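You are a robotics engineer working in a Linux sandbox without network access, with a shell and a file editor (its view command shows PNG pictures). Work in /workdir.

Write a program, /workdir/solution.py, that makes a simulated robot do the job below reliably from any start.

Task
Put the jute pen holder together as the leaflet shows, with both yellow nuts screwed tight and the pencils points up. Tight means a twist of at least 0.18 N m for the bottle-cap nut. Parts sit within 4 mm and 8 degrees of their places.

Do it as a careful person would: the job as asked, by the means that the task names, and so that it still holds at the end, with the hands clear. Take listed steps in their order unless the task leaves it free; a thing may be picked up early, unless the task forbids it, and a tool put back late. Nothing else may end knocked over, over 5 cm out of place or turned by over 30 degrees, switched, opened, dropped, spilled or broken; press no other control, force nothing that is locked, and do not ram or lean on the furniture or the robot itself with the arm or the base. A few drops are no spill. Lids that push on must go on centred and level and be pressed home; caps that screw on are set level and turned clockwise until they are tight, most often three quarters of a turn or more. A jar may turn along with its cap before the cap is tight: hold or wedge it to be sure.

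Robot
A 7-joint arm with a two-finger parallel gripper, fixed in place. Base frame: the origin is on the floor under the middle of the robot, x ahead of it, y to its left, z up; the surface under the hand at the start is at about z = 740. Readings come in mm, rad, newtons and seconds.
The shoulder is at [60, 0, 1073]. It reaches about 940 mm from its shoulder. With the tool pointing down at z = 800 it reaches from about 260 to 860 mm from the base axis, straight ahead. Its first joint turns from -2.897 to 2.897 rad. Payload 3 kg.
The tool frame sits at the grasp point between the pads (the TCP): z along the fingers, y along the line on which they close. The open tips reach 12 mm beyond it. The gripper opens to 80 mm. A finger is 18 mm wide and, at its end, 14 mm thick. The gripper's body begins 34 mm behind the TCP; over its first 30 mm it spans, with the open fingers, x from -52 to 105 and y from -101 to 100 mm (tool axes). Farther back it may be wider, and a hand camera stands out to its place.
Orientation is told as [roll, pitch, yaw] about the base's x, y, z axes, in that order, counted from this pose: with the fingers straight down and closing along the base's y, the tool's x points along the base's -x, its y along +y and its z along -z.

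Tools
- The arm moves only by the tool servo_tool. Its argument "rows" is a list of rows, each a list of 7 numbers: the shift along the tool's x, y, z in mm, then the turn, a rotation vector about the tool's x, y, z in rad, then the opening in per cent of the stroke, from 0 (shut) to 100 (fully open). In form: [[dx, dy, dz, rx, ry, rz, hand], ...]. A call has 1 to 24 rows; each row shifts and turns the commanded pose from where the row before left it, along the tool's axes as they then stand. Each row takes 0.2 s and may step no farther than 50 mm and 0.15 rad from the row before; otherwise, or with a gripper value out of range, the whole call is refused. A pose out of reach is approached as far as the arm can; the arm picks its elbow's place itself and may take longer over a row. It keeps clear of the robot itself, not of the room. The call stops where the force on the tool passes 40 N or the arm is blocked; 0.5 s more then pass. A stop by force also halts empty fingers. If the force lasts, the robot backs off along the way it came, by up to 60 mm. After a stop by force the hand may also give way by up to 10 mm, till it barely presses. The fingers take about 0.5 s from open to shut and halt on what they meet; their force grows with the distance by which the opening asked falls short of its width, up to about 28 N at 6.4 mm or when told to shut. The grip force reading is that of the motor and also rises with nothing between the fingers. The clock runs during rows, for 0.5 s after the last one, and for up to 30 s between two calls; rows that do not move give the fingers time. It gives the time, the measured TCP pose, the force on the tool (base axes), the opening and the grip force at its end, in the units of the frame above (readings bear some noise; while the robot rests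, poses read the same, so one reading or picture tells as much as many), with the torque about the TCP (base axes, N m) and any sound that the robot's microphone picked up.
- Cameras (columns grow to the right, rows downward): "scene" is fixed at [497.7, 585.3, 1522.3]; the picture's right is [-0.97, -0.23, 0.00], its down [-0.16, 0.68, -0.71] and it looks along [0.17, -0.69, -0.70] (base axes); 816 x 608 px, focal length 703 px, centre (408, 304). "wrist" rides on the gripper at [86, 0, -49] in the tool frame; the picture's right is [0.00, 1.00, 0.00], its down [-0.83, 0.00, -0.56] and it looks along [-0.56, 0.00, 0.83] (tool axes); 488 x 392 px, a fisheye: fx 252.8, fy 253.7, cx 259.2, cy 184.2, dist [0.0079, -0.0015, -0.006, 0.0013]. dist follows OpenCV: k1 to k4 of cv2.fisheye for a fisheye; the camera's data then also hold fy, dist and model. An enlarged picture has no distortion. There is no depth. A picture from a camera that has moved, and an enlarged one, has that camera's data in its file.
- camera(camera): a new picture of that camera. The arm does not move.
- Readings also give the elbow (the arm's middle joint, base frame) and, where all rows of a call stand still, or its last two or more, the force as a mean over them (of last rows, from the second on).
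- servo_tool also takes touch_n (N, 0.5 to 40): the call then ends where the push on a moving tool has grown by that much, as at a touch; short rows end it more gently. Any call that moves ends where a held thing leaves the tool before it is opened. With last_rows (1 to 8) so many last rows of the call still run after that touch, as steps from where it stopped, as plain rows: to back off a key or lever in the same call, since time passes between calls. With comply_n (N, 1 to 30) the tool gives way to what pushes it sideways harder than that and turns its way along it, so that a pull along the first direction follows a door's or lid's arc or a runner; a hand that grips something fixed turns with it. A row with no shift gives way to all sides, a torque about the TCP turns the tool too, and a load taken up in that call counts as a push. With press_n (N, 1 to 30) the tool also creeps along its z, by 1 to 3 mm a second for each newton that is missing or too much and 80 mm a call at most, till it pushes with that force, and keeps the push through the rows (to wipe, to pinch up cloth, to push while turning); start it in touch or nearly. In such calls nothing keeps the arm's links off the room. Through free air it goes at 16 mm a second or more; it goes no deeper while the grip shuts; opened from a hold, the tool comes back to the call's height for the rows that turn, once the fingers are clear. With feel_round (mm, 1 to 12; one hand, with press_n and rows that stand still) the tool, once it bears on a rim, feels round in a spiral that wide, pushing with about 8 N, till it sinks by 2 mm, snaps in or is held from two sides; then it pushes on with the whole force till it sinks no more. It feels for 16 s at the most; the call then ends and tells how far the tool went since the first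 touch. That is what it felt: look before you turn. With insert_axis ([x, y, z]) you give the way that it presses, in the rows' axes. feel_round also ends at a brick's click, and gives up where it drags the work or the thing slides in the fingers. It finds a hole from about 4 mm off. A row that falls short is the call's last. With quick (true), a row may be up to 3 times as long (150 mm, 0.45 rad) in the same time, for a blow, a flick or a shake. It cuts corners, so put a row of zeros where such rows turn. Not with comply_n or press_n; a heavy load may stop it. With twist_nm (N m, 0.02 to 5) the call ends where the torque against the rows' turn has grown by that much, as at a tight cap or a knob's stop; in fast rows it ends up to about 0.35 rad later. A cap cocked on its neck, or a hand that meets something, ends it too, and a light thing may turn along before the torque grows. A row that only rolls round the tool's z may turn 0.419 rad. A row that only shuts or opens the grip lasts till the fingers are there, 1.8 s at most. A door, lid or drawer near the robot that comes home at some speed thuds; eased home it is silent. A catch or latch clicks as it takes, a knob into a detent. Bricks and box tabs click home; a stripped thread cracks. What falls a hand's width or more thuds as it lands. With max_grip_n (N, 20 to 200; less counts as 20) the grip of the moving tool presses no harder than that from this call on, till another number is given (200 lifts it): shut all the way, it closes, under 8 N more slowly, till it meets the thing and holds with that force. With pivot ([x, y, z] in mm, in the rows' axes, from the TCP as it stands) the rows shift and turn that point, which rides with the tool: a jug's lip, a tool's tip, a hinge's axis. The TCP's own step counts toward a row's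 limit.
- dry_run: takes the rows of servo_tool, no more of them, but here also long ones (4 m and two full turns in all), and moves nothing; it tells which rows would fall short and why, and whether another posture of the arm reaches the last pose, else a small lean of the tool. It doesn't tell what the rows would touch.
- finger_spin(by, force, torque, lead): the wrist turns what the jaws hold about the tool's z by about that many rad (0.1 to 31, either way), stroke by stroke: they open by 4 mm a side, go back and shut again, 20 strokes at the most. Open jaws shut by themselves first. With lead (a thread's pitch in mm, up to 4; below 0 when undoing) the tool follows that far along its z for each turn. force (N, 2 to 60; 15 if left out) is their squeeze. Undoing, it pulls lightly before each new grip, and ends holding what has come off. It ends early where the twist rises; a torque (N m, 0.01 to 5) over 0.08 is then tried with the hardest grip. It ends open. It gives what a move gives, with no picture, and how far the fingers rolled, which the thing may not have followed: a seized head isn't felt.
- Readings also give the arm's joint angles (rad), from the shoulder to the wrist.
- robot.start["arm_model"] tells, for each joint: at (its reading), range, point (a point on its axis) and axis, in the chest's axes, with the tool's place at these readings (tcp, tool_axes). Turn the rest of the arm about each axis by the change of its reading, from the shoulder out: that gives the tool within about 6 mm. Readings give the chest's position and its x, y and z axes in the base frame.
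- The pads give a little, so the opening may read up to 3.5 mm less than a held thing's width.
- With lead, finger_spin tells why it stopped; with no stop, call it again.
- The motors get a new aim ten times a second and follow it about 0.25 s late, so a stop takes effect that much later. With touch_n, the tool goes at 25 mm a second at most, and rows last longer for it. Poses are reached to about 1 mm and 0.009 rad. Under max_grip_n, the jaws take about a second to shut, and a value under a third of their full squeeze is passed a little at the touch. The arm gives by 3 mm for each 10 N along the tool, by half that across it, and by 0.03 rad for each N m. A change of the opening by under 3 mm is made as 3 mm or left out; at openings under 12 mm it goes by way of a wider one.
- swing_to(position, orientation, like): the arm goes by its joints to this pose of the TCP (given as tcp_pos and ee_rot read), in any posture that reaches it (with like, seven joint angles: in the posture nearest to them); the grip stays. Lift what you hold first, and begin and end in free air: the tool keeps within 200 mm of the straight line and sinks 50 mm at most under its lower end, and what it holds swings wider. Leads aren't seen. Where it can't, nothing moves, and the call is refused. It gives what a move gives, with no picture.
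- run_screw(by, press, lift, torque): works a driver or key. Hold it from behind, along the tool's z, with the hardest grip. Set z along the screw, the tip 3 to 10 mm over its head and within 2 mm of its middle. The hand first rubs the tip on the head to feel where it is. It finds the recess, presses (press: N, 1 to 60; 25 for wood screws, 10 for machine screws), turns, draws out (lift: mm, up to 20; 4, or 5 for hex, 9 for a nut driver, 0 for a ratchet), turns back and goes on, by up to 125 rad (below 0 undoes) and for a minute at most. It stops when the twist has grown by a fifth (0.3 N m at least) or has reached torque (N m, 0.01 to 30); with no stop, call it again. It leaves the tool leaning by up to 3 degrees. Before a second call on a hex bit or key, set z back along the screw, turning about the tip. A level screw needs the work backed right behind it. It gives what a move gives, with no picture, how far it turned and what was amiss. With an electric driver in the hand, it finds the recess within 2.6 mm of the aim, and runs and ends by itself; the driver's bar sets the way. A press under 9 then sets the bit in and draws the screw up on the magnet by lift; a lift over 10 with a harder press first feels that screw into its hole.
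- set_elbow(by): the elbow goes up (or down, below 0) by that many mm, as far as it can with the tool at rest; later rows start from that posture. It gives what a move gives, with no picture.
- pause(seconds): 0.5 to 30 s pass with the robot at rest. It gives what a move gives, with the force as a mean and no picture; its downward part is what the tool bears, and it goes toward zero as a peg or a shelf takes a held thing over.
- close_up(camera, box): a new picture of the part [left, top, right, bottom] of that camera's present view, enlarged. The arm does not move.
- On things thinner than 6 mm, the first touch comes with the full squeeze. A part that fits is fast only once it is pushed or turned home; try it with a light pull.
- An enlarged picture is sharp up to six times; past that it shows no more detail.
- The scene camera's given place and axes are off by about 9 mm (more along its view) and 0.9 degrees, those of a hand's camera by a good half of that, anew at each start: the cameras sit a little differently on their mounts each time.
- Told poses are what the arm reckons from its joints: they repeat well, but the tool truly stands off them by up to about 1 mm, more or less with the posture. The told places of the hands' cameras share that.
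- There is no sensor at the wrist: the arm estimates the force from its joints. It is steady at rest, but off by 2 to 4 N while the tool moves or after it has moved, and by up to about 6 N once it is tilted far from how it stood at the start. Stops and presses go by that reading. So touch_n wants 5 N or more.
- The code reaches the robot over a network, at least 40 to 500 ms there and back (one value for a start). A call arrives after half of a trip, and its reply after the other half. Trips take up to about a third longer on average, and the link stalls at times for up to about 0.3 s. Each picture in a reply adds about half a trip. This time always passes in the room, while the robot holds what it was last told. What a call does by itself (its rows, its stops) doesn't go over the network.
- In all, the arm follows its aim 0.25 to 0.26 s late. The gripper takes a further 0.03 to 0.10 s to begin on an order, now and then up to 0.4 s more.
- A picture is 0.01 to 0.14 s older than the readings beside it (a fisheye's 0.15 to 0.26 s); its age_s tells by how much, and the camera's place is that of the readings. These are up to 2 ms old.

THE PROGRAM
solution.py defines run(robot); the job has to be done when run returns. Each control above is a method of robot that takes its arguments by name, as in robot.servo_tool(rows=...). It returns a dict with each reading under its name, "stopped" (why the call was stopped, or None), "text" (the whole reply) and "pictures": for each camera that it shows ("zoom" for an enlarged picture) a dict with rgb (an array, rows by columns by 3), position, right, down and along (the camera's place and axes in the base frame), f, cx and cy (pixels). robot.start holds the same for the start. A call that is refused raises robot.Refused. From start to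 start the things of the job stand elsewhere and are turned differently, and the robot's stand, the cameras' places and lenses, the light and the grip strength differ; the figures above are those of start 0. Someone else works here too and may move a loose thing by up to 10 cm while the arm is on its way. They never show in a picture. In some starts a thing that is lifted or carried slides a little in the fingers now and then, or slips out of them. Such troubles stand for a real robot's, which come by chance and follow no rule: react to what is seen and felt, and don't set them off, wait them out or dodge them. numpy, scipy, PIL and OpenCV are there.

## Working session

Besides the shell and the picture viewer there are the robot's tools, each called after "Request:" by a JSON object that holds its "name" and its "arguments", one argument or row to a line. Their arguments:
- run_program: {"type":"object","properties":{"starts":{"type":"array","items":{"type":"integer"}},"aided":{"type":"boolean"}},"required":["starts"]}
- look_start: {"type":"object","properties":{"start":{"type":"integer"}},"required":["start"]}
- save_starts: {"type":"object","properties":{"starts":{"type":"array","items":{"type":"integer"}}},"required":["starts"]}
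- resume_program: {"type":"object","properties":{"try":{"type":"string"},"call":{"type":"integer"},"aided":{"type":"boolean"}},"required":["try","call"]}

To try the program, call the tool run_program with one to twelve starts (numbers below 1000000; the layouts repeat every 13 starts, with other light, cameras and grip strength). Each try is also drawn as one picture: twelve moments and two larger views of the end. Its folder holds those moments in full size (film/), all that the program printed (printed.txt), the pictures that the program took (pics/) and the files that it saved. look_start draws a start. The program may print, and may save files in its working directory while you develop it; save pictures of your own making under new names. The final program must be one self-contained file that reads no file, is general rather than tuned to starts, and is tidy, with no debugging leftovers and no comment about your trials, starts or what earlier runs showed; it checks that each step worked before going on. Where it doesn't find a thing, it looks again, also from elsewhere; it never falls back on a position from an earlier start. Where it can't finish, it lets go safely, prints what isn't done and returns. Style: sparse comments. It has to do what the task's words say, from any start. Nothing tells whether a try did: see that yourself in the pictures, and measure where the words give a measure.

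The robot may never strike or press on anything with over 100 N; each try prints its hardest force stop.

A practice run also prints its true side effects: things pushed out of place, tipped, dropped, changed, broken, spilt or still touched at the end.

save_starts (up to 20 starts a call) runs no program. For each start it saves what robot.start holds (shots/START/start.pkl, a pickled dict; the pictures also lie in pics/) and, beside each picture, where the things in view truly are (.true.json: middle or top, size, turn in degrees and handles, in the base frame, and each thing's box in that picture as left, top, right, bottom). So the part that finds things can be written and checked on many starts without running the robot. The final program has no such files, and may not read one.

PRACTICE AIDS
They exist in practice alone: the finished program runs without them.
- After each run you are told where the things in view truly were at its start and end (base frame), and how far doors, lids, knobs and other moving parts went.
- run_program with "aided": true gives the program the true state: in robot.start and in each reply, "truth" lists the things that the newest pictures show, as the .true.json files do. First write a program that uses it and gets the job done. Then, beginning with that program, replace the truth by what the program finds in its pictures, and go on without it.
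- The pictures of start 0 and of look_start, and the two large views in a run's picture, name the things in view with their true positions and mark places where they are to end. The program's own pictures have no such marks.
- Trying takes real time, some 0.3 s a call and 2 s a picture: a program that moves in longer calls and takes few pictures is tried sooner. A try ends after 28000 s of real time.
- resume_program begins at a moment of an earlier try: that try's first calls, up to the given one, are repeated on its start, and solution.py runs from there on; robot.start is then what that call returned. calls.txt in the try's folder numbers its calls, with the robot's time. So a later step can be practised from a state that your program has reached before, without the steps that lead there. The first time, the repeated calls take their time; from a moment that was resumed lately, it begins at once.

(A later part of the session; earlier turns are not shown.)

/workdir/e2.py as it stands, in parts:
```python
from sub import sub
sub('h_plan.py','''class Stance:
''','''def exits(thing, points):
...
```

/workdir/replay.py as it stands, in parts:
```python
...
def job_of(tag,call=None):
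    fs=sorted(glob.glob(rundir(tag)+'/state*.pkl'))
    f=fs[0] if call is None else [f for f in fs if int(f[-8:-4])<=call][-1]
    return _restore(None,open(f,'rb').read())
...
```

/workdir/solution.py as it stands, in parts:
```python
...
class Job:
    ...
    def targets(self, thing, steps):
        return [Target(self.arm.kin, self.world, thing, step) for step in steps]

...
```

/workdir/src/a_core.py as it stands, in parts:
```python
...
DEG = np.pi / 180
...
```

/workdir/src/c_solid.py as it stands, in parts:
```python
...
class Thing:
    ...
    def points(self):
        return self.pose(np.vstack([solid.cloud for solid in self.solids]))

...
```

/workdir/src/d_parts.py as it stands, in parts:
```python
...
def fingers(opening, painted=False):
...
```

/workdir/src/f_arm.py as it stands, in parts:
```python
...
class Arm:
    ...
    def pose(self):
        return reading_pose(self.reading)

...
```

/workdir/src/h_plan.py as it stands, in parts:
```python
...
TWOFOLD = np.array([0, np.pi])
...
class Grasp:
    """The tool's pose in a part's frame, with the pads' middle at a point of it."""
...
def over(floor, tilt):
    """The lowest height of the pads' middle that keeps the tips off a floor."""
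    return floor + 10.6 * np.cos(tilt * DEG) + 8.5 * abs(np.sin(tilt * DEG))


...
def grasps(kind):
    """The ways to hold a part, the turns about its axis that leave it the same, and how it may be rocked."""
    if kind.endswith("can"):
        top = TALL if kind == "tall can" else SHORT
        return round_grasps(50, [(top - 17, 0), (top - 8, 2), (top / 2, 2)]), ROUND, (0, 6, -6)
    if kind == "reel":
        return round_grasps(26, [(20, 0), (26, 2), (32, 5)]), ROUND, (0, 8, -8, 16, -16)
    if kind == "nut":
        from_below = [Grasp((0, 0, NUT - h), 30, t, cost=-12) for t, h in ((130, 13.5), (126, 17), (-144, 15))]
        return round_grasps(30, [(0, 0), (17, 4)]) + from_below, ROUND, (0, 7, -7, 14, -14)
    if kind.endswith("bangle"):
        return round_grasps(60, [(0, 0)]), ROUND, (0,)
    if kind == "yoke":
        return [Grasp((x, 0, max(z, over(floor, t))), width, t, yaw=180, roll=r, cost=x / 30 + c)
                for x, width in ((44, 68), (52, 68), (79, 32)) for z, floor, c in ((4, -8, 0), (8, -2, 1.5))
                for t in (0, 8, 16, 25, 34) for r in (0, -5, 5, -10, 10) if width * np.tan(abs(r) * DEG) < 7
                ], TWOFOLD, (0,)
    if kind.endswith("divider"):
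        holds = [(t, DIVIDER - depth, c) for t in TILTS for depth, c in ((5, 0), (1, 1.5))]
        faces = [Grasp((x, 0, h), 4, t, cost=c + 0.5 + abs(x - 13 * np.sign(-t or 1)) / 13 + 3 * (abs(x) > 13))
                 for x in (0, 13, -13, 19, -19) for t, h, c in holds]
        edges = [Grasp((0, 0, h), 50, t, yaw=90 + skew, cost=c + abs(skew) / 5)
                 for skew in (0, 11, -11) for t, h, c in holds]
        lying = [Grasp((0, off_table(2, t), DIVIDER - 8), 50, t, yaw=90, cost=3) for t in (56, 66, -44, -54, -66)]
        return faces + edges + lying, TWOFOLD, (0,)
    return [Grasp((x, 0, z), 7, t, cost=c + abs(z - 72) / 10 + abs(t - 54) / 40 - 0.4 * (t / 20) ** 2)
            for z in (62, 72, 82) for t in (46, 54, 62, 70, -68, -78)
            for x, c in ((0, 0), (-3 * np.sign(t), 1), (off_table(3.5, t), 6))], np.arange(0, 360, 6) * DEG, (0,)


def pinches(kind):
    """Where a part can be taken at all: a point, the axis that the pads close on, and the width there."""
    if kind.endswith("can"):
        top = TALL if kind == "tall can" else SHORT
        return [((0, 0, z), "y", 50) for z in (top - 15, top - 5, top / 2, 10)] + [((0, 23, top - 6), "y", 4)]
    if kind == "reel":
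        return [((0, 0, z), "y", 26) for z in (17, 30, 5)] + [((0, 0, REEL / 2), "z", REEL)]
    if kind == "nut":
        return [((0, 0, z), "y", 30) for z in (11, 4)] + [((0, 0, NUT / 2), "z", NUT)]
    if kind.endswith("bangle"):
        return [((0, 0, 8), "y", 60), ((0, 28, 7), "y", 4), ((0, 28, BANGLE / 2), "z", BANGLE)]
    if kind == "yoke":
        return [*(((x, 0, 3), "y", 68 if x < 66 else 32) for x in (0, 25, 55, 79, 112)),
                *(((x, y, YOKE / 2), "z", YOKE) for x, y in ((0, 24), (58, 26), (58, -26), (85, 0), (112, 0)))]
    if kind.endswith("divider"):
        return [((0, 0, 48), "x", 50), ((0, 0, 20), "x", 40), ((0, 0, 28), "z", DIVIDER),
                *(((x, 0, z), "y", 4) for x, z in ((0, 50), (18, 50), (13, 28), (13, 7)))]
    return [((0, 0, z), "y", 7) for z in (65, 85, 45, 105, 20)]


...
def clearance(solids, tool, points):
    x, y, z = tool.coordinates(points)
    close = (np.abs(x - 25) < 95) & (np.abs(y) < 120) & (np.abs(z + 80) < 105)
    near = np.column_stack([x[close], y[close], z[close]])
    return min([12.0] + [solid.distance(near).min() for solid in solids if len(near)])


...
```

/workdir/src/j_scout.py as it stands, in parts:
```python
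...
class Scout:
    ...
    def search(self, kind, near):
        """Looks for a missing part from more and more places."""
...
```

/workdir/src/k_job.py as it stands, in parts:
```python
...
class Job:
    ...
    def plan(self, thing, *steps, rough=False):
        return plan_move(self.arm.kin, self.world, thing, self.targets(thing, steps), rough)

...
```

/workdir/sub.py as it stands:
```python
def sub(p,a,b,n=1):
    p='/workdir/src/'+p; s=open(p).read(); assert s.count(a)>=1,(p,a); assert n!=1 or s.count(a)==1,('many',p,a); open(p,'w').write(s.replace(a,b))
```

View /workdir/v/a.png

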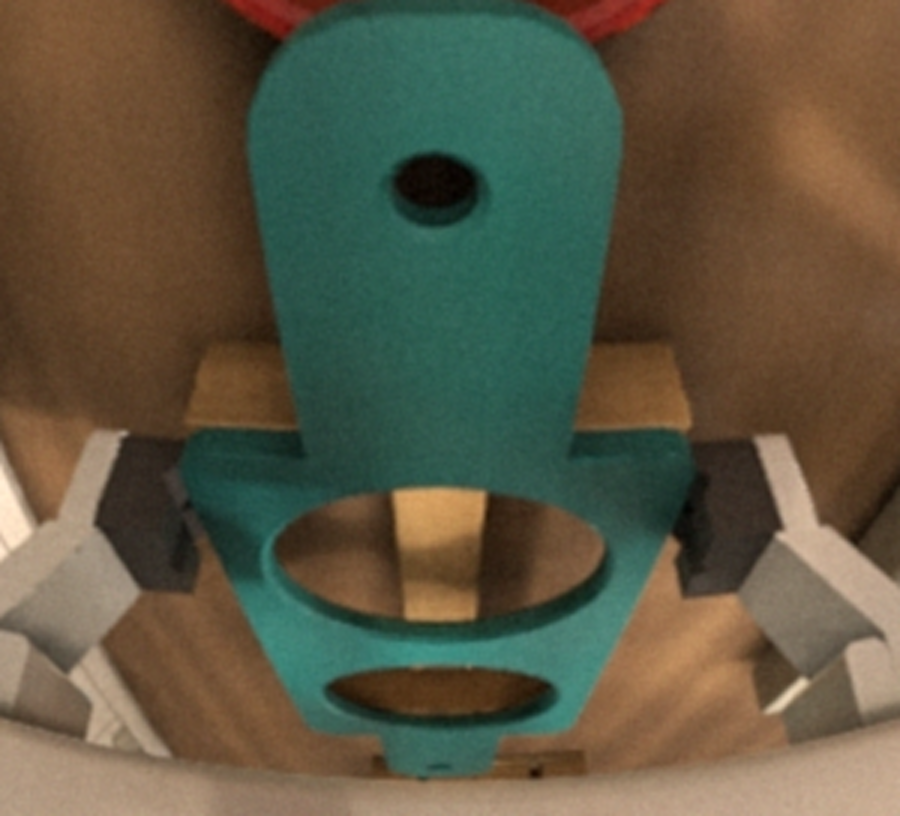

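```bash
cd /workdir && for f in runs/0[345]*/log.txt; do grep -A3 "STEP fit the yoke" $f | grep "plan" | sed -E 's/.*(w[0-9]+ at \[[^]]*\] tilt -?[0-9]+).*roll (-?[0-9]+).*/\1 roll \2/' ; done | sort | uniq -c | sort -rn | head -20; grep -l "w68 at \[52" runs/0[345]*/log.txt | tr '\n' ' '; echo; grep -c "passed its limit" runs/04[1-9]*/log.txt runs/05*/log.txt | grep -v ":0"
```

```text
     17 w32 at [79.  0.  4.] tilt -0 roll 0
     16 w32 at [79.  0.  4.] tilt 8 roll 0
      9 w32 at [79.  0. 10.] tilt 8 roll 5
      9 w32 at [79.  0.  4.] tilt 8 roll 5
      9 w32 at [115.   0.   8.] tilt -34 roll -15
      7 w32 at [79.  0.  4.] tilt -0 roll 5
      7 w32 at [79.  0.  4.] tilt -0 roll -0
      6 w32 at [79.  0.  9.] tilt -0 roll -5
      4 w32 at [79.  0. 10.] tilt 8 roll 10
      4 w32 at [79.  0.  5.] tilt 16 roll -0
      4 w32 at [107.   0.  13.] tilt 17 roll 1
      3 w32 at [79.  0.  9.] tilt -0 roll -15
      3 w32 at [79.  0.  5.] tilt 16 roll 0
      3 w32 at [79.  0.  4.] tilt 8 roll -0
      3 w32 at [114.  -0.   9.] tilt 17 roll 15
      3 w32 at [114.   0.   9.] tilt -17 roll -15
      3 w32 at [110.   0.  14.] tilt -34 roll -15
      2 w32 at [79.  0. 11.] tilt 16 roll 0
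      2 w32 at [79.  0.  5.] tilt 16 roll -5
      2 w32 at [79.  0.  4.] tilt 8 roll 10

runs/048_start119/log.txt:2
runs/053_start156/log.txt:1
```

```bash
cd /workdir && for f in runs/0*/log.txt; do l=$(grep -A3 "STEP fit the yoke" $f | grep "plan" | grep w68 | head -1); [ -n "$l" ] && echo "$f $l" | cut -c1-170; done; grep -n "passed its limit" -B3 runs/048_start119/log.txt | cut -c1-200; sed -n 1,60p replay.py | cut -c1-200; ls runs | grep -E "start(5|18|31|44|57|70|83|96|109|122|135|148)$" | tr '\n' ' '
```

```text
runs/024_start67/log.txt [ 240  390.2]   plan c4.1+4.3 w68 at [44.  0. 11.] tilt 25 pick hd -176 roll 5 op 80 rm 0.8 slack 130
217-[ 220  403.7]     fit yoke           sh 0.63 d [-0.43  0.    0.03] deg [-0.  -0.1  0. ] 0.2s
218-[ 220  403.7]         truth err [-0.86  1.69  1.04] tilt 0 mine 0.5
219-[ 220  403.7]   passed foot 58.9
220:[ 221  407.1]   stopped: stopped in row 7: the force on the tool passed its limit at 47 N (the readings are from after the stop); the commanded pose is now the measured one F [1.3, -2.4, 1.9] T [0
--
311-[ 300  578.4] STATE nut
312-[ 300  578.4]   plan c0.1+0.0 w30 at [ 0.  0. 12.] tilt -10 pick hd 132 roll -0 op 44 rm 12.0 slack 233
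313-[ 304  586.9]     fit nut            sh 1.00 d [ 0.28 -0.15 -0.83] deg [-0.  0.  0.] 0.0s
314:[ 306  591.6]   stopped: stopped in row 9: the force on the tool passed its limit at 40 N (the readings are from after the stop); the commanded pose is now the measured one F [0.3, -0.9, 2.4] T [-
exec(open('/workdir/dev.py').read())
import time,re
_z=open('/workdir/src/z_dev.py').read()
exec(_z[_z.index('def _rich'):_z.index('def _stock')]); import pickle as _pk
def rundir(tag): return sorted(glob.glob('/workdir/runs/'+(tag[:-1] if tag[-1]=='/' else tag+'*')))[-1]
def load_run(tag):
    V,F=pickle.load(open(rundir(tag)+'/fits.pkl','rb')); return V,F
def view_of(d,corr=None,gains=None):
    pic=dict(d['pic']); pic['rgb']=cv2.imdecode(np.frombuffer(d['jpg'],np.uint8),1)
    v=View(pic); v.rgb*=d['gains'] if gains is None else gains; v.tool=Pose(*d['tool']); v.width=d['width']; v.hand=Thing('hand',PALM+fingers(v.width),v.tool)
    v.camera=v.told.nudged(d['corr'] if corr is None else corr)
    if v.dist is not None: v.clear=v.uncovered([v.hand])
    return v
def job_of(tag,call=None):
    fs=sorted(glob.glob(rundir(tag)+'/state*.pkl'))
    f=fs[0] if call is None else [f for f in fs if int(f[-8:-4])<=call][-1]
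    return _restore(None,open(f,'rb').read())
def wides(tag):
    V,F=load_run(tag); job=job_of(tag)
    return job,[view_of(V[k],job.eyes.correction,job.eyes.gains) for k in sorted(V) if 0<k<40 and V[k]['pic'].get('model')=='fisheye']
007_start18 018_start5 019_start44 021_start44 023_start57 024_start70 026_start83 039_start96 043_start109 048_start122 051_start135 053_start148 
```

```bash
cd /workdir && cat > t_yk.py <<'E'
import sys
exec(open('/workdir/replay.py').read())
for d in sorted(glob.glob('runs/05[0137]_start*')):
    m=re.search(r'\[ *(\d+) +[\d.]+\] === STEP fit the yoke',open(d+'/log.txt').read())
    if not m: continue
    job=job_of(d[5:]+'/',int(m[1])); step=job.left[0]
    th=[t for t in job.world.loose if t.kind=='yoke'][0]
    p=job.plan(th,step)
    if not p: print(d[5:],None); continue
    g,s=p; cr=job.world.fixed[0]
    print(d[5:],g.width,g.pose((0,0,3)).round(1),'c%.1f+%.1f'%(g.cost,s.cost),'cradle room %.1f'%clearance(fingers(g.width),s.pose,cr.points()))
E
OMP_NUM_THREADS=1 python t_yk.py > /tmp/yk_old.txt 2>&1
python - <<'E'
from sub import sub
sub('h_plan.py', '''        return [Grasp((x, 0, max(z, over(floor, t))), width, t, yaw=180, roll=r, cost=x / 30 + c)
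                for x, width in ((44, 68), (52, 68), (79, 32)) for z, floor, c in ((4, -8, 0), (8, -2, 1.5))
                for t in (0, 8, 16, 25, 34) for r in (0, -5, 5, -10, 10) if width * np.tan(abs(r) * DEG) < 7
                ], TWOFOLD, (0,)
''', '''        # The cradle's supports are as wide as the yoke, so the tips must not reach down beside them.
        holds = (42, 68, -8, 0), (44, 68, -2, 1.5), (52, 68, -1, 3), (79, 32, -8, 0), (79, 32, -2, 1.5)
        return [Grasp((x, 0, max(4, over(floor, t))), width, t, yaw=180, roll=r, cost=x / 30 + c)
                for x, width, floor, c in holds for t in (0, 8, 16, 25, 34) for r in (0, -5, 5, -10, 10)
                if width * np.tan(abs(r) * DEG) < 7], TWOFOLD, (0,)
''')
sub('h_plan.py', 'for x in (0, 25, 55, 79, 112)', 'for x in (0, 25, 55, 79, 112)')
E
OMP_NUM_THREADS=1 python t_yk.py > /tmp/yk_new.txt 2>&1; wc -l /tmp/yk_*.txt; diff /tmp/yk_old.txt /tmp/yk_new.txt; sort -k9 -n /tmp/yk_new.txt | awk '{print $2, $NF}' | sort | uniq -c | tr '\n' ';'; grep None /tmp/yk_new.txt
```

```text
  36 /tmp/yk_new.txt
  36 /tmp/yk_old.txt
  72 total
      3 32 3.8;      3 32 4.0;      4 32 4.3;      3 32 4.4;      9 32 4.6;     14 32 5.5;
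```

```bash
cd /workdir && cat src/[a-x]_*.py > solution.py && cp solution.py final_v3.py && rm -rf src_bak15 && cp -r src src_bak15 && awk 'length>120' solution.py | wc -l && python - <<'E'
import ast,re,collections
s=open('/workdir/solution.py').read(); t=ast.parse(s)
words=collections.Counter(re.findall(r'[A-Za-z_]\w*',s))
names=[n.name for n in ast.walk(t) if isinstance(n,(ast.FunctionDef,ast.ClassDef))]+[n.id for b in t.body if isinstance(b,ast.Assign) for n in ast.walk(b.targets[0]) if isinstance(n,ast.Name)]
print('unused:',[n for n in names if words[n]<2 and not n.startswith('__')])
E
diff final_v2.py final_v3.py
```

```text
0
unused: []
1102,1105c1102,1106
<         return [Grasp((x, 0, max(z, over(floor, t))), width, t, yaw=180, roll=r, cost=x / 30 + c)
<                 for x, width in ((44, 68), (52, 68), (79, 32)) for z, floor, c in ((4, -8, 0), (8, -2, 1.5))
<                 for t in (0, 8, 16, 25, 34) for r in (0, -5, 5, -10, 10) if width * np.tan(abs(r) * DEG) < 7
<                 ], TWOFOLD, (0,)
---
>         # The cradle's supports are as wide as the yoke, so the tips must not reach down beside them.
>         holds = (42, 68, -8, 0), (44, 68, -2, 1.5), (52, 68, -1, 3), (79, 32, -8, 0), (79, 32, -2, 1.5)
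>         return [Grasp((x, 0, max(4, over(floor, t))), width, t, yaw=180, roll=r, cost=x / 30 + c)
>                 for x, width, floor, c in holds for t in (0, 8, 16, 25, 34) for r in (0, -5, 5, -10, 10)
>                 if width * np.tan(abs(r) * DEG) < 7], TWOFOLD, (0,)
```

Request:
{"name": "run_program", "arguments": {
  "starts": [424,425,426,427,428,429,430,431,432,433,434,435]
}}

```text
start 424: the program ran to its end; ended at 1127 s after 645 calls; force stops 0; side effects: none; picture: runs/059_start424/film.png
truly, at the start (base frame, mm): marble pen holder base middle [591.0, 185.0, 773.0], turned -88.0 degrees; tall twine-wound can middle [344.0, 453.0, 798.0], turned -23.0 degrees; short twine-wound can middle [596.0, 483.0, 775.0], turned -33.0 degrees; white cotton reel middle [702.0, 475.0, 757.0], turned -173.0 degrees; white cotton reel middle [415.0, 22.0, 757.0], turned -138.0 degrees; plywood yoke middle [708.0, 182.0, 758.0], turned -83.0 degrees; red bangle middle [527.0, -107.0, 746.0], turned -113.0 degrees; green bangle middle [513.0, -234.0, 746.0], turned -117.0 degrees; green bangle middle [419.0, 93.0, 746.0], turned -73.0 degrees; red bangle middle [624.0, -115.0, 746.0], turned 89.0 degrees; orange divider middle [647.0, 381.0, 772.0], turned -83.0 degrees; blue divider middle [690.0, 387.0, 772.0], turned -83.0 degrees; red colouring pencil middle [711.0, -38.0, 758.0], turned -173.0 degrees; yellow colouring pencil middle [745.0, -34.0, 758.0], turned 7.0 degrees; blue colouring pencil middle [673.0, -43.0, 758.0], turned 7.0 degrees; bottle-cap nut middle [404.0, 349.0, 747.0], turned -31.0 degrees
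truly, at the end (base frame, mm): marble pen holder base middle [591.0, 186.0, 773.0], turned -89.0 degrees; tall twine-wound can middle [606.0, 219.0, 816.0], turned 42.0 degrees; short twine-wound can middle [608.0, 153.0, 793.0], turned -33.0 degrees; white cotton reel middle [604.0, 292.0, 775.0], turned 12.0 degrees; white cotton reel middle [609.0, 81.0, 775.0], turned 174.0 degrees; plywood yoke middle [608.0, 186.0, 794.0], turned -89.0 degrees; red bangle middle [605.0, 220.0, 803.0], turned -82.0 degrees; green bangle middle [609.0, 153.0, 803.0], turned -136.0 degrees; green bangle middle [606.0, 219.0, 815.0], turned -61.0 degrees; red bangle middle [608.0, 153.0, 815.0], turned -20.0 degrees; orange divider middle [607.0, 153.0, 816.0], turned -88.0 degrees; blue divider middle [607.0, 153.0, 816.0], turned 2.0 degrees; red colouring pencil middle [549.0, 227.0, 828.0], turned 24.0 degrees; yellow colouring pencil middle [551.0, 185.0, 828.0], turned 58.0 degrees; blue colouring pencil middle [553.0, 143.0, 829.0], turned 53.0 degrees; bottle-cap nut middle [604.0, 291.0, 804.0], turned -100.0 degrees
The pen holder is assembled.

start 425: the program ran to its end; ended at 1064 s after 659 calls; force stops 0; side effects: none; picture: runs/059_start425/film.png
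truly, at the start (base frame, mm): marble pen holder base middle [589.0, 275.0, 773.0], turned -83.0 degrees; tall twine-wound can middle [663.0, 498.0, 798.0], turned -116.0 degrees; short twine-wound can middle [444.0, 515.0, 775.0], turned -165.0 degrees; white cotton reel middle [590.0, 526.0, 757.0], turned -92.0 degrees; white cotton reel middle [827.0, 419.0, 757.0], turned 110.0 degrees; plywood yoke middle [772.0, 256.0, 758.0], turned -94.0 degrees; red bangle middle [422.0, 341.0, 746.0], turned -152.0 degrees; green bangle middle [404.0, 53.0, 746.0], turned -60.0 degrees; green bangle middle [617.0, 80.0, 746.0], turned 131.0 degrees; red bangle middle [493.0, -85.0, 746.0], turned -1.0 degrees; orange divider middle [749.0, 463.0, 772.0], turned -94.0 degrees; blue divider middle [793.0, 460.0, 772.0], turned -94.0 degrees; red colouring pencil middle [732.0, 39.0, 758.0], turned 176.0 degrees; yellow colouring pencil middle [766.0, 36.0, 758.0], turned -4.0 degrees; blue colouring pencil middle [695.0, 41.0, 758.0], turned -4.0 degrees; bottle-cap nut middle [482.0, 60.0, 747.0], turned -14.0 degrees
truly, at the end (base frame, mm): marble pen holder base middle [589.0, 276.0, 773.0], turned -83.0 degrees; tall twine-wound can middle [602.0, 311.0, 816.0], turned -131.0 degrees; short twine-wound can middle [608.0, 245.0, 793.0], turned 174.0 degrees; white cotton reel middle [593.0, 382.0, 775.0], turned 175.0 degrees; white cotton reel middle [617.0, 174.0, 775.0], turned -61.0 degrees; plywood yoke middle [605.0, 279.0, 794.0], turned -84.0 degrees; red bangle middle [602.0, 311.0, 803.0], turned -165.0 degrees; green bangle middle [609.0, 245.0, 803.0], turned -113.0 degrees; green bangle middle [602.0, 311.0, 815.0], turned 117.0 degrees; red bangle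 middle [608.0, 245.0, 815.0], turned -35.0 degrees; orange divider middle [608.0, 244.0, 816.0], turned -82.0 degrees; blue divider middle [608.0, 243.0, 816.0], turned 8.0 degrees; red colouring pencil middle [543.0, 312.0, 828.0], turned 28.0 degrees; yellow colouring pencil middle [549.0, 271.0, 828.0], turned 63.0 degrees; blue colouring pencil middle [553.0, 230.0, 829.0], turned 58.0 degrees; bottle-cap nut middle [617.0, 173.0, 804.0], turned -33.0 degrees
The pen holder is assembled.

start 426: the program ran to its end; ended at 1836 s after 1104 calls; force stops 0; side effects: none; picture: runs/059_start426/film.png
truly, at the start (base frame, mm): marble pen holder base middle [713.0, 172.0, 773.0], turned -94.0 degrees; tall twine-wound can middle [779.0, 463.0, 798.0], turned -134.0 degrees; short twine-wound can middle [672.0, 370.0, 775.0], turned -139.0 degrees; white cotton reel middle [712.0, 465.0, 757.0], turned 104.0 degrees; white cotton reel middle [490.0, 102.0, 757.0], turned 65.0 degrees; plywood yoke middle [843.0, 174.0, 758.0], turned -90.0 degrees; red bangle middle [531.0, 211.0, 746.0], turned 150.0 degrees; green bangle middle [643.0, -58.0, 746.0], turned 71.0 degrees; green bangle middle [579.0, 96.0, 746.0], turned -2.0 degrees; red bangle middle [500.0, -89.0, 746.0], turned 122.0 degrees; orange divider middle [805.0, 379.0, 772.0], turned -90.0 degrees; blue divider middle [849.0, 379.0, 772.0], turned -90.0 degrees; red colouring pencil middle [820.0, -46.0, 758.0], turned -180.0 degrees; yellow colouring pencil middle [854.0, -45.0, 758.0], turned 0.0 degrees; blue colouring pencil middle [782.0, -46.0, 758.0], turned 0.0 degrees; bottle-cap nut middle [522.0, 457.0, 747.0], turned -154.0 degrees
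truly, at the end (base frame, mm): marble pen holder base middle [711.0, 172.0, 773.0], turned -95.0 degrees; tall twine-wound can middle [731.0, 204.0, 816.0], turned -107.0 degrees; short twine-wound can middle [725.0, 138.0, 793.0], turned -151.0 degrees; white cotton reel middle [718.0, 66.0, 775.0], turned -132.0 degrees; white cotton reel middle [736.0, 275.0, 775.0], turned 100.0 degrees; plywood yoke middle [728.0, 171.0, 794.0], turned -95.0 degrees; red bangle middle [731.0, 204.0, 803.0], turned 143.0 degrees; green bangle middle [727.0, 137.0, 803.0], turned 28.0 degrees; green bangle middle [731.0, 205.0, 815.0], turned 5.0 degrees; red bangle middle [725.0, 137.0, 815.0], turned 81.0 degrees; orange divider middle [725.0, 136.0, 816.0], turned -81.0 degrees; blue divider middle [725.0, 136.0, 816.0], turned 9.0 degrees; red colouring pencil middle [624.0, 193.0, 772.0], turned 19.0 degrees; yellow colouring pencil middle [854.0, -45.0, 758.0], turned 0.0 degrees; blue colouring pencil middle [782.0, -46.0, 758.0], turned 0.0 degrees; bottle-cap nut middle [736.0, 276.0, 804.0], turned -20.0 degrees
g to fit the red pencil: the base was not where it had been.
Trying to fit the red pencil: there is no way to put the red pencil down.
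Trying to fit the red pencil: there is no way to put the red pencil down.
Trying to fit the red pencil: there is no way to put the red pencil down.
Trying to fit the red pencil: there is no way to put the red pencil down.
Trying to fit the red pencil: there is no way to put the red pencil down.
Trying to fit the red pencil: there is no way to put the red pencil down.
Trying to fit the red pencil: there is no way to put the red pencil down.
Trying to fit the red pencil: there is no way to put the red pencil down.
Trying to fit the red pencil: there is no way to put the red pencil down.
Trying to fit the red pencil: there is no way to put the red pencil down.
Trying to fit the red pencil: there is no way to put the red pencil down.
Trying to fit the red pencil: there is no way to put the red pencil down.
Trying to fit the red pencil: there is no way to put the red pencil down.
Trying to fit the red pencil: there is no way to put the red pencil down.
Trying to fit the red pencil: there is no way to put the red pencil down.
Trying to fit the red pencil: there is no way to put the red pencil down.
Trying to fit the red pencil: there is no way to put the red pencil down.
Trying to fit the red pencil: there is no way to put the red pencil down.
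Trying to fit the red pencil: there is no way to put the red pencil down.
Trying to fit the red pencil: there is no way to put the red pencil down.
Trying to fit the red pencil: there is no way to put the red pencil down.
Trying to fit the red pencil: there is no way to put the red pencil down.
Trying to fit the red pencil: there is no way to put the red pencil down.
Trying to fit the red pencil: there is no way to put the red pencil down.
Trying to fit the red pencil: there is no way to put the red pencil down.
Trying to fit the red pencil: there is no way to put the red pencil down.
Trying to fit the red pencil: there is no way to put the red pencil down.
Trying to fit the red pencil: there is no way to put the red pencil down.
Trying to fit the red pencil: there is no way to put the red pencil down.
Trying to fit the red pencil: there is no way to put the red pencil down.
Trying to fit the red pencil: there is no way to put the red pencil down.
Trying to put a part down: there is no way to put the red pencil down.
Not done: fit the red pencil, fit the yellow pencil, fit the blue pencil.

start 427: the program ran to its end; ended at 1080 s after 642 calls; force stops 0; side effects: none; picture: runs/059_start427/film.png
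truly, at the start (base frame, mm): marble pen holder base middle [566.0, 252.0, 773.0], turned -97.0 degrees; tall twine-wound can middle [400.0, 438.0, 798.0], turned -172.0 degrees; short twine-wound can middle [432.0, 538.0, 775.0], turned 77.0 degrees; white cotton reel middle [580.0, 511.0, 757.0], turned -33.0 degrees; white cotton reel middle [484.0, 396.0, 757.0], turned 178.0 degrees; plywood yoke middle [680.0, 243.0, 758.0], turned -95.0 degrees; red bangle middle [348.0, 220.0, 746.0], turned 129.0 degrees; green bangle middle [375.0, 71.0, 746.0], turned 172.0 degrees; green bangle middle [769.0, 17.0, 746.0], turned -63.0 degrees; red bangle middle [483.0, 56.0, 746.0], turned 164.0 degrees; orange divider middle [661.0, 451.0, 772.0], turned -95.0 degrees; blue divider middle [705.0, 447.0, 772.0], turned -95.0 degrees; red colouring pencil middle [637.0, 27.0, 758.0], turned 175.0 degrees; yellow colouring pencil middle [671.0, 24.0, 758.0], turned -5.0 degrees; blue colouring pencil middle [600.0, 30.0, 758.0], turned -5.0 degrees; bottle-cap nut middle [565.0, 426.0, 747.0], turned -174.0 degrees
truly, at the end (base frame, mm): marble pen holder base middle [566.0, 252.0, 773.0], turned -97.0 degrees; tall twine-wound can middle [585.0, 283.0, 816.0], turned 175.0 degrees; short twine-wound can middle [578.0, 218.0, 793.0], turned 61.0 degrees; white cotton reel middle [595.0, 355.0, 775.0], turned 29.0 degrees; white cotton reel middle [570.0, 147.0, 775.0], turned 89.0 degrees; plywood yoke middle [582.0, 251.0, 794.0], turned -97.0 degrees; red bangle middle [586.0, 282.0, 803.0], turned 112.0 degrees; green bangle middle [586.0, 283.0, 815.0], turned -175.0 degrees; green bangle middle [578.0, 218.0, 803.0], turned -60.0 degrees; red bangle middle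 [577.0, 218.0, 815.0], turned 97.0 degrees; orange divider middle [579.0, 219.0, 816.0], turned -96.0 degrees; blue divider middle [580.0, 219.0, 816.0], turned -6.0 degrees; red colouring pencil middle [530.0, 299.0, 828.0], turned -10.0 degrees; yellow colouring pencil middle [526.0, 257.0, 828.0], turned 64.0 degrees; blue colouring pencil middle [520.0, 215.0, 829.0], turned 63.0 degrees; bottle-cap nut middle [594.0, 355.0, 804.0], turned 158.0 degrees
The pen holder is assembled.

start 428: the program ran to its end; ended at 1637 s after 859 calls; force stops 0; side effects: none; picture: runs/059_start428/film.png
truly, at the start (base frame, mm): marble pen holder base middle [534.0, 326.0, 773.0], turned -84.0 degrees; tall twine-wound can middle [434.0, 558.0, 798.0], turned -88.0 degrees; short twine-wound can middle [532.0, 551.0, 775.0], turned -34.0 degrees; white cotton reel middle [301.0, 450.0, 757.0], turned -87.0 degrees; white cotton reel middle [316.0, 539.0, 757.0], turned 3.0 degrees; plywood yoke middle [678.0, 336.0, 758.0], turned -87.0 degrees; red bangle middle [464.0, 84.0, 746.0], turned -85.0 degrees; green bangle middle [360.0, 182.0, 746.0], turned 138.0 degrees; green bangle middle [323.0, 71.0, 746.0], turned 148.0 degrees; red bangle middle [554.0, 128.0, 746.0], turned -120.0 degrees; orange divider middle [629.0, 539.0, 772.0], turned -87.0 degrees; blue divider middle [673.0, 541.0, 772.0], turned -87.0 degrees; red colouring pencil middle [667.0, 116.0, 758.0], turned -177.0 degrees; yellow colouring pencil middle [701.0, 118.0, 758.0], turned 3.0 degrees; blue colouring pencil middle [629.0, 114.0, 758.0], turned 3.0 degrees; bottle-cap nut middle [665.0, 643.0, 747.0], turned -3.0 degrees
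truly, at the end (base frame, mm): marble pen holder base middle [532.0, 327.0, 773.0], turned -84.0 degrees; tall twine-wound can middle [545.0, 362.0, 816.0], turned -112.0 degrees; short twine-wound can middle [551.0, 296.0, 793.0], turned -57.0 degrees; white cotton reel middle [559.0, 223.0, 775.0], turned 168.0 degrees; white cotton reel middle [538.0, 433.0, 775.0], turned -101.0 degrees; plywood yoke middle [548.0, 328.0, 794.0], turned -85.0 degrees; red bangle middle [552.0, 296.0, 815.0], turned -139.0 degrees; green bangle middle [545.0, 362.0, 815.0], turned 143.0 degrees; green bangle middle [551.0, 296.0, 803.0], turned 93.0 degrees; red bangle middle [545.0, 363.0, 803.0], turned -114.0 degrees; orange divider middle [552.0, 295.0, 816.0], turned -85.0 degrees; blue divider middle [551.0, 295.0, 816.0], turned 6.0 degrees; red colouring pencil middle [487.0, 365.0, 828.0], turned 55.0 degrees; yellow colouring pencil middle [488.0, 321.0, 829.0], turned 69.0 degrees; blue colouring pencil middle [496.0, 280.0, 828.0], turned 69.0 degrees; bottle-cap nut middle [538.0, 433.0, 804.0], turned 79.0 degrees
Trying to fit the reel: the reel slipped out.
Trying to fit the blue divider: the blue divider is not to be found.
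Trying to fit the blue divider: the blue divider is not to be found.
Trying to fit the blue divider: the blue divider is not to be found.
The pen holder is assembled.

start 429: the program ran to its end; ended at 1035 s after 636 calls; force stops 0; side effects: none; picture: runs/059_start429/film.png
truly, at the start (base frame, mm): marble pen holder base middle [678.0, -79.0, 773.0], turned -136.0 degrees; tall twine-wound can middle [807.0, 162.0, 798.0], turned -94.0 degrees; short twine-wound can middle [900.0, 121.0, 775.0], turned -110.0 degrees; white cotton reel middle [697.0, 173.0, 757.0], turned -174.0 degrees; white cotton reel middle [531.0, -177.0, 757.0], turned 7.0 degrees; plywood yoke middle [764.0, -166.0, 758.0], turned -134.0 degrees; red bangle middle [349.0, -275.0, 746.0], turned -34.0 degrees; green bangle middle [675.0, -253.0, 746.0], turned 59.0 degrees; green bangle middle [418.0, -29.0, 746.0], turned 107.0 degrees; red bangle middle [680.0, -404.0, 746.0], turned -27.0 degrees; orange divider middle [879.0, 7.0, 772.0], turned -134.0 degrees; blue divider middle [911.0, -23.0, 772.0], turned -134.0 degrees; red colouring pencil middle [594.0, -307.0, 758.0], turned 136.0 degrees; yellow colouring pencil middle [617.0, -334.0, 758.0], turned -44.0 degrees; blue colouring pencil middle [567.0, -281.0, 758.0], turned -44.0 degrees; bottle-cap nut middle [494.0, 71.0, 747.0], turned -160.0 degrees
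truly, at the end (base frame, mm): marble pen holder base middle [677.0, -78.0, 773.0], turned -136.0 degrees; tall twine-wound can middle [713.0, -67.0, 816.0], turned -108.0 degrees; short twine-wound can middle [665.0, -113.0, 793.0], turned 170.0 degrees; white cotton reel middle [763.0, -17.0, 775.0], turned 169.0 degrees; white cotton reel middle [613.0, -163.0, 775.0], turned -69.0 degrees; plywood yoke middle [690.0, -90.0, 794.0], turned -136.0 degrees; red bangle middle [665.0, -112.0, 815.0], turned -90.0 degrees; green bangle middle [712.0, -67.0, 815.0], turned 165.0 degrees; green bangle middle [665.0, -112.0, 803.0], turned 10.0 degrees; red bangle middle [712.0, -68.0, 803.0], turned -4.0 degrees; orange divider middle [664.0, -111.0, 816.0], turned -139.0 degrees; blue divider middle [665.0, -111.0, 816.0], turned -49.0 degrees; red colouring pencil middle [679.0, -19.0, 828.0], turned -37.0 degrees; yellow colouring pencil middle [649.0, -48.0, 828.0], turned 29.0 degrees; blue colouring pencil middle [619.0, -78.0, 829.0], turned 28.0 degrees; bottle-cap nut middle [612.0, -163.0, 804.0], turned 128.0 degrees
The pen holder is assembled.

start 430: the program ran to its end; ended at 1226 s after 634 calls; force stops 0; side effects: none; picture: runs/059_start430/film.png
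truly, at the start (base frame, mm): marble pen holder base middle [281.0, -543.0, 773.0], turned 176.0 degrees; tall twine-wound can middle [551.0, -402.0, 798.0], turned 43.0 degrees; short twine-wound can middle [478.0, -555.0, 775.0], turned -91.0 degrees; white cotton reel middle [353.0, -367.0, 757.0], turned 56.0 degrees; white cotton reel middle [553.0, -591.0, 757.0], turned 168.0 degrees; plywood yoke middle [278.0, -686.0, 758.0], turned 178.0 degrees; red bangle middle [113.0, -444.0, 746.0], turned -2.0 degrees; green bangle middle [68.0, -548.0, 746.0], turned 11.0 degrees; green bangle middle [-15.0, -701.0, 746.0], turned -96.0 degrees; red bangle middle [129.0, -315.0, 746.0], turned 60.0 degrees; orange divider middle [485.0, -658.0, 772.0], turned 178.0 degrees; blue divider middle [483.0, -702.0, 772.0], turned 178.0 degrees; red colouring pencil middle [60.0, -653.0, 758.0], turned 88.0 degrees; yellow colouring pencil middle [59.0, -688.0, 758.0], turned -92.0 degrees; blue colouring pencil middle [62.0, -616.0, 758.0], turned -92.0 degrees; bottle-cap nut middle [264.0, -408.0, 747.0], turned 65.0 degrees
truly, at the end (base frame, mm): marble pen holder base middle [283.0, -543.0, 773.0], turned 176.0 degrees; tall twine-wound can middle [314.0, -562.0, 816.0], turned 17.0 degrees; short twine-wound can middle [249.0, -557.0, 793.0], turned -113.0 degrees; white cotton reel middle [177.0, -552.0, 775.0], turned -39.0 degrees; white cotton reel middle [386.0, -565.0, 775.0], turned 104.0 degrees; plywood yoke middle [282.0, -560.0, 794.0], turned 176.0 degrees; red bangle middle [250.0, -556.0, 815.0], turned -66.0 degrees; green bangle middle [314.0, -562.0, 815.0], turned 7.0 degrees; green bangle middle [249.0, -558.0, 803.0], turned -83.0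 degrees; red bangle middle [315.0, -562.0, 803.0], turned 71.0 degrees; orange divider middle [250.0, -557.0, 816.0], turned 176.0 degrees; blue divider middle [250.0, -557.0, 816.0], turned -94.0 degrees; red colouring pencil middle [326.0, -505.0, 828.0], turned -62.0 degrees; yellow colouring pencil middle [286.0, -502.0, 828.0], turned -32.0 degrees; blue colouring pencil middle [244.0, -499.0, 829.0], turned -36.0 degrees; bottle-cap nut middle [177.0, -552.0, 804.0], turned 1.0 degrees
The pen holder is assembled.

start 431: the program ran to its end; ended at 1258 s after 658 calls; force stops 0; side effects: none; picture: runs/059_start431/film.png
truly, at the start (base frame, mm): marble pen holder base middle [613.0, 289.0, 773.0], turned -101.0 degrees; tall twine-wound can middle [614.0, 502.0, 798.0], turned -72.0 degrees; short twine-wound can middle [371.0, 407.0, 775.0], turned 125.0 degrees; white cotton reel middle [592.0, 582.0, 757.0], turned -76.0 degrees; white cotton reel middle [758.0, 528.0, 757.0], turned 46.0 degrees; plywood yoke middle [729.0, 244.0, 758.0], turned -95.0 degrees; red bangle middle [524.0, -23.0, 746.0], turned -152.0 degrees; green bangle middle [406.0, -7.0, 746.0], turned -159.0 degrees; green bangle middle [404.0, 96.0, 746.0], turned 97.0 degrees; red bangle middle [535.0, 75.0, 746.0], turned 17.0 degrees; orange divider middle [711.0, 451.0, 772.0], turned -95.0 degrees; blue divider middle [755.0, 447.0, 772.0], turned -95.0 degrees; red colouring pencil middle [685.0, 27.0, 758.0], turned 175.0 degrees; yellow colouring pencil middle [720.0, 24.0, 758.0], turned -5.0 degrees; blue colouring pencil middle [648.0, 31.0, 758.0], turned -5.0 degrees; bottle-cap nut middle [479.0, 209.0, 747.0], turned -11.0 degrees
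truly, at the end (base frame, mm): marble pen holder base middle [612.0, 290.0, 773.0], turned -102.0 degrees; tall twine-wound can middle [635.0, 319.0, 816.0], turned -85.0 degrees; short twine-wound can middle [621.0, 254.0, 793.0], turned 103.0 degrees; white cotton reel middle [648.0, 389.0, 775.0], turned -178.0 degrees; white cotton reel middle [607.0, 184.0, 775.0], turned 14.0 degrees; plywood yoke middle [629.0, 287.0, 794.0], turned -102.0 degrees; red bangle middle [622.0, 254.0, 815.0], turned 156.0 degrees; green bangle middle [622.0, 253.0, 803.0], turned 139.0 degrees; green bangle middle [634.0, 320.0, 815.0], turned 106.0 degrees; red bangle middle [635.0, 319.0, 803.0], turned 35.0 degrees; orange divider middle [620.0, 255.0, 816.0], turned -102.0 degrees; blue divider middle [620.0, 255.0, 816.0], turned -12.0 degrees; red colouring pencil middle [580.0, 340.0, 828.0], turned -8.0 degrees; yellow colouring pencil middle [572.0, 298.0, 828.0], turned 63.0 degrees; blue colouring pencil middle [563.0, 257.0, 828.0], turned 65.0 degrees; bottle-cap nut middle [607.0, 184.0, 804.0], turned -69.0 degrees
The pen holder is assembled.

start 432: the program ran to its end; ended at 1047 s after 657 calls; force stops 0; side effects: none; picture: runs/059_start432/film.png
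truly, at the start (base frame, mm): marble pen holder base middle [508.0, 405.0, 773.0], turned -88.0 degrees; tall twine-wound can middle [293.0, 559.0, 798.0], turned -110.0 degrees; short twine-wound can middle [367.0, 645.0, 775.0], turned -180.0 degrees; white cotton reel middle [336.0, 451.0, 757.0], turned 21.0 degrees; white cotton reel middle [377.0, 229.0, 757.0], turned -142.0 degrees; plywood yoke middle [662.0, 361.0, 758.0], turned -90.0 degrees; red bangle middle [325.0, 367.0, 746.0], turned 68.0 degrees; green bangle middle [311.0, 167.0, 746.0], turned 179.0 degrees; green bangle middle [449.0, 170.0, 746.0], turned 99.0 degrees; red bangle middle [781.0, 153.0, 746.0], turned 171.0 degrees; orange divider middle [626.0, 567.0, 772.0], turned -90.0 degrees; blue divider middle [670.0, 566.0, 772.0], turned -90.0 degrees; red colouring pencil middle [636.0, 142.0, 758.0], turned 180.0 degrees; yellow colouring pencil middle [670.0, 142.0, 758.0], turned 0.0 degrees; blue colouring pencil middle [598.0, 142.0, 758.0], turned 0.0 degrees; bottle-cap nut middle [472.0, 706.0, 747.0], turned -72.0 degrees
truly, at the end (base frame, mm): marble pen holder base middle [507.0, 408.0, 773.0], turned -90.0 degrees; tall twine-wound can middle [524.0, 441.0, 816.0], turned -140.0 degrees; short twine-wound can middle [523.0, 376.0, 793.0], turned 138.0 degrees; white cotton reel middle [524.0, 514.0, 775.0], turned 10.0 degrees; white cotton reel middle [523.0, 304.0, 775.0], turned 127.0 degrees; plywood yoke middle [524.0, 409.0, 794.0], turned -90.0 degrees; red bangle middle [523.0, 441.0, 803.0], turned 58.0 degrees; green bangle middle [523.0, 377.0, 803.0], turned 99.0 degrees; green bangle middle [523.0, 441.0, 815.0], turned 119.0 degrees; red bangle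 middle [523.0, 376.0, 815.0], turned -139.0 degrees; orange divider middle [522.0, 377.0, 816.0], turned -89.0 degrees; blue divider middle [522.0, 376.0, 816.0], turned 0.0 degrees; red colouring pencil middle [466.0, 451.0, 828.0], turned 8.0 degrees; yellow colouring pencil middle [465.0, 408.0, 829.0], turned 81.0 degrees; blue colouring pencil middle [466.0, 366.0, 828.0], turned 74.0 degrees; bottle-cap nut middle [523.0, 513.0, 804.0], turned 74.0 degrees
The pen holder is assembled.

start 433: the program ran to its end; ended at 1288 s after 680 calls; force stops 0; side effects: none; picture: runs/059_start433/film.png
truly, at the start (base frame, mm): marble pen holder base middle [488.0, 563.0, 773.0], turned -55.0 degrees; tall twine-wound can middle [261.0, 650.0, 798.0], turned -169.0 degrees; short twine-wound can middle [348.0, 542.0, 775.0], turned -25.0 degrees; white cotton reel middle [283.0, 441.0, 757.0], turned 63.0 degrees; white cotton reel middle [341.0, 744.0, 757.0], turned -2.0 degrees; plywood yoke middle [588.0, 630.0, 758.0], turned -52.0 degrees; red bangle middle [372.0, 332.0, 746.0], turned -95.0 degrees; green bangle middle [455.0, 266.0, 746.0], turned -116.0 degrees; green bangle middle [589.0, 413.0, 746.0], turned 35.0 degrees; red bangle middle [628.0, 328.0, 746.0], turned -116.0 degrees; orange divider middle [432.0, 769.0, 772.0], turned -52.0 degrees; blue divider middle [467.0, 796.0, 772.0], turned -52.0 degrees; red colouring pencil middle [704.0, 442.0, 758.0], turned -142.0 degrees; yellow colouring pencil middle [731.0, 463.0, 758.0], turned 38.0 degrees; blue colouring pencil middle [674.0, 419.0, 758.0], turned 38.0 degrees; bottle-cap nut middle [185.0, 744.0, 747.0], turned -125.0 degrees
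truly, at the end (base frame, mm): marble pen holder base middle [487.0, 563.0, 773.0], turned -56.0 degrees; tall twine-wound can middle [482.0, 600.0, 816.0], turned 175.0 degrees; short twine-wound can middle [518.0, 546.0, 793.0], turned -30.0 degrees; white cotton reel middle [558.0, 485.0, 775.0], turned -12.0 degrees; white cotton reel middle [440.0, 658.0, 775.0], turned -79.0 degrees; plywood yoke middle [500.0, 572.0, 794.0], turned -56.0 degrees; red bangle middle [481.0, 601.0, 803.0], turned -90.0 degrees; green bangle middle [518.0, 547.0, 803.0], turned -161.0 degrees; green bangle middle [481.0, 600.0, 815.0], turned 19.0 degrees; red bangle middle [518.0, 547.0, 815.0], turned -142.0 degrees; orange divider middle [518.0, 544.0, 816.0], turned 124.0 degrees; blue divider middle [518.0, 544.0, 816.0], turned 34.0 degrees; red colouring pencil middle [429.0, 575.0, 828.0], turned 56.0 degrees; yellow colouring pencil middle [453.0, 540.0, 828.0], turned 86.0 degrees; blue colouring pencil middle [475.0, 502.0, 829.0], turned 86.0 degrees; bottle-cap nut middle [441.0, 659.0, 804.0], turned 52.0 degrees
The pen holder is assembled.

start 434: the program ran to its end; ended at 1059 s after 660 calls; force stops 0; side effects: none; picture: runs/059_start434/film.png
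truly, at the start (base frame, mm): marble pen holder base middle [603.0, -232.0, 773.0], turned -136.0 degrees; tall twine-wound can middle [848.0, -15.0, 798.0], turned -98.0 degrees; short twine-wound can middle [656.0, 87.0, 775.0], turned -57.0 degrees; white cotton reel middle [949.0, -65.0, 757.0], turned -70.0 degrees; white cotton reel middle [612.0, -93.0, 757.0], turned 159.0 degrees; plywood yoke middle [737.0, -311.0, 758.0], turned -135.0 degrees; red bangle middle [277.0, -283.0, 746.0], turned -78.0 degrees; green bangle middle [418.0, -378.0, 746.0], turned -87.0 degrees; green bangle middle [411.0, -197.0, 746.0], turned 157.0 degrees; red bangle middle [636.0, -410.0, 746.0], turned 23.0 degrees; orange divider middle [857.0, -141.0, 772.0], turned -135.0 degrees; blue divider middle [888.0, -172.0, 772.0], turned -135.0 degrees; red colouring pencil middle [565.0, -449.0, 758.0], turned 135.0 degrees; yellow colouring pencil middle [589.0, -473.0, 758.0], turned -45.0 degrees; blue colouring pencil middle [538.0, -422.0, 758.0], turned -45.0 degrees; bottle-cap nut middle [704.0, 13.0, 747.0], turned -31.0 degrees
truly, at the end (base frame, mm): marble pen holder base middle [604.0, -231.0, 773.0], turned -135.0 degrees; tall twine-wound can middle [639.0, -219.0, 816.0], turned -123.0 degrees; short twine-wound can middle [591.0, -266.0, 793.0], turned -91.0 degrees; white cotton reel middle [541.0, -317.0, 775.0], turned 6.0 degrees; white cotton reel middle [690.0, -169.0, 775.0], turned -157.0 degrees; plywood yoke middle [616.0, -243.0, 794.0], turned -135.0 degrees; red bangle middle [590.0, -266.0, 815.0], turned -123.0 degrees; green bangle middle [592.0, -266.0, 803.0], turned -122.0 degrees; green bangle middle [639.0, -220.0, 815.0],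 turned 162.0 degrees; red bangle middle [639.0, -219.0, 803.0], turned -13.0 degrees; orange divider middle [591.0, -265.0, 816.0], turned -133.0 degrees; blue divider middle [591.0, -265.0, 816.0], turned -45.0 degrees; red colouring pencil middle [605.0, -173.0, 828.0], turned -24.0 degrees; yellow colouring pencil middle [575.0, -201.0, 828.0], turned 12.0 degrees; blue colouring pencil middle [545.0, -231.0, 828.0], turned 14.0 degrees; bottle-cap nut middle [690.0, -169.0, 804.0], turned -154.0 degrees
The pen holder is assembled.

start 435: the program ran to its end; ended at 1145 s after 687 calls; force stops 0; side effects: none; picture: runs/059_start435/film.png
truly, at the start (base frame, mm): marble pen holder base middle [517.0, 451.0, 773.0], turned -83.0 degrees; tall twine-wound can middle [303.0, 542.0, 798.0], turned 152.0 degrees; short twine-wound can middle [318.0, 667.0, 775.0], turned -55.0 degrees; white cotton reel middle [548.0, 632.0, 757.0], turned -8.0 degrees; white cotton reel middle [515.0, 710.0, 757.0], turned -127.0 degrees; plywood yoke middle [637.0, 457.0, 758.0], turned -88.0 degrees; red bangle middle [295.0, 454.0, 746.0], turned -94.0 degrees; green bangle middle [318.0, 342.0, 746.0], turned 82.0 degrees; green bangle middle [491.0, 187.0, 746.0], turned 69.0 degrees; red bangle middle [830.0, 216.0, 746.0], turned -9.0 degrees; orange divider middle [592.0, 660.0, 772.0], turned -88.0 degrees; blue divider middle [635.0, 662.0, 772.0], turned -88.0 degrees; red colouring pencil middle [622.0, 237.0, 758.0], turned -178.0 degrees; yellow colouring pencil middle [656.0, 238.0, 758.0], turned 2.0 degrees; blue colouring pencil middle [584.0, 235.0, 758.0], turned 2.0 degrees; bottle-cap nut middle [383.0, 531.0, 747.0],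 turned 92.0 degrees
truly, at the end (base frame, mm): marble pen holder base middle [517.0, 452.0, 773.0], turned -84.0 degrees; tall twine-wound can middle [530.0, 487.0, 816.0], turned 127.0 degrees; short twine-wound can middle [536.0, 422.0, 793.0], turned -77.0 degrees; white cotton reel middle [521.0, 558.0, 775.0], turned 170.0 degrees; plywood yoke middle [533.0, 454.0, 794.0], turned -84.0 degrees; red bangle middle [530.0, 486.0, 803.0], turned -109.0 degrees; green bangle middle [531.0, 487.0, 815.0], turned 77.0 degrees; green bangle middle [537.0, 422.0, 803.0], turned -25.0 degrees; red bangle middle [536.0, 422.0, 815.0], turned 57.0 degrees; orange divider middle [536.0, 421.0, 816.0], turned -84.0 degrees; blue divider middle [537.0, 422.0, 816.0], turned 6.0 degrees; red colouring pencil middle [471.0, 488.0, 828.0], turned 9.0 degrees; yellow colouring pencil middle [477.0, 447.0, 828.0], turned 83.0 degrees; blue colouring pencil middle [481.0, 406.0, 828.0], turned 81.0 degrees; bottle-cap nut middle [521.0, 558.0, 804.0], turned 39.0 degrees; bottle-cap nut middle [544.0, 349.0, 804.0], turned -153.0 degrees
Trying to fit the yoke: the yoke has slid in the fingers.
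The pen holder is assembled.
```

```bash
cd /workdir; uniq -c runs/059_start426/printed.txt | cut -c1-160; echo; uniq -c runs/059_start428/printed.txt; ls runs/059_start426/pics | grep -c png; ls runs/059_start426/pics | grep png | tail -175 | tr '\n' ' ' | sed 's/_zoom.png//g; s/_wrist.png/w/g'
```

```text
      1 Trying to fit the reel: the reel slipped out.
      7 Trying to fit the reel: the way was blocked.
      1 Trying to fit the blue divider: the blue divider is not to be found.
      2 Trying to straighten the orange divider: the orange divider is not to be seen.
      1 Trying to straighten the blue divider: the blue divider is not to be seen.
      2 Trying to straighten the orange divider: the orange divider is not to be seen.
      1 Trying to fit the red pencil: the red pencil slipped out.
      5 Trying to fit the red pencil: the base was not where it had been.
     31 Trying to fit the red pencil: there is no way to put the red pencil down.
      1 Trying to put a part down: there is no way to put the red pencil down.
      1 Not done: fit the red pencil, fit the yellow pencil, fit the blue pencil.

      1 Trying to fit the reel: the reel slipped out.
      3 Trying to fit the blue divider: the blue divider is not to be found.
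      1 The pen holder is assembled.
253
133 148w 150w 155 157 161 164 168 184 186 190 197 205 211 219 233 241 254 256 262 264 274 276 283 294 296 301 315 317 321 327 333 343 345 349 352 356 357 361 366 372 386 388 393 398 402 454 455 460 470 472 476 482 487 557 558 562 573 575 579 585 590 601 603 607 613 618 628 630 635 641 646 656 658 662 668 674 684 686 690 699 700 701 705 716 718 722 724 729 733 751 752 756 757 761 762 766 770 771 775 776 780 781 785 789 790 794 795 800 801 805 809 810 814 815 819 820 824 828 829 833 834 838 839 843 848 849 853 854 858 859 863 867 868 872 873 877 878 882 886 887 891 892 897 898 902 906 907 911 912 916 917 921 925 926 930 931 935 936 940w 942w 946 951 955w 959 963 967w 969w 973 978 982w 987 991 995w 999w 
```

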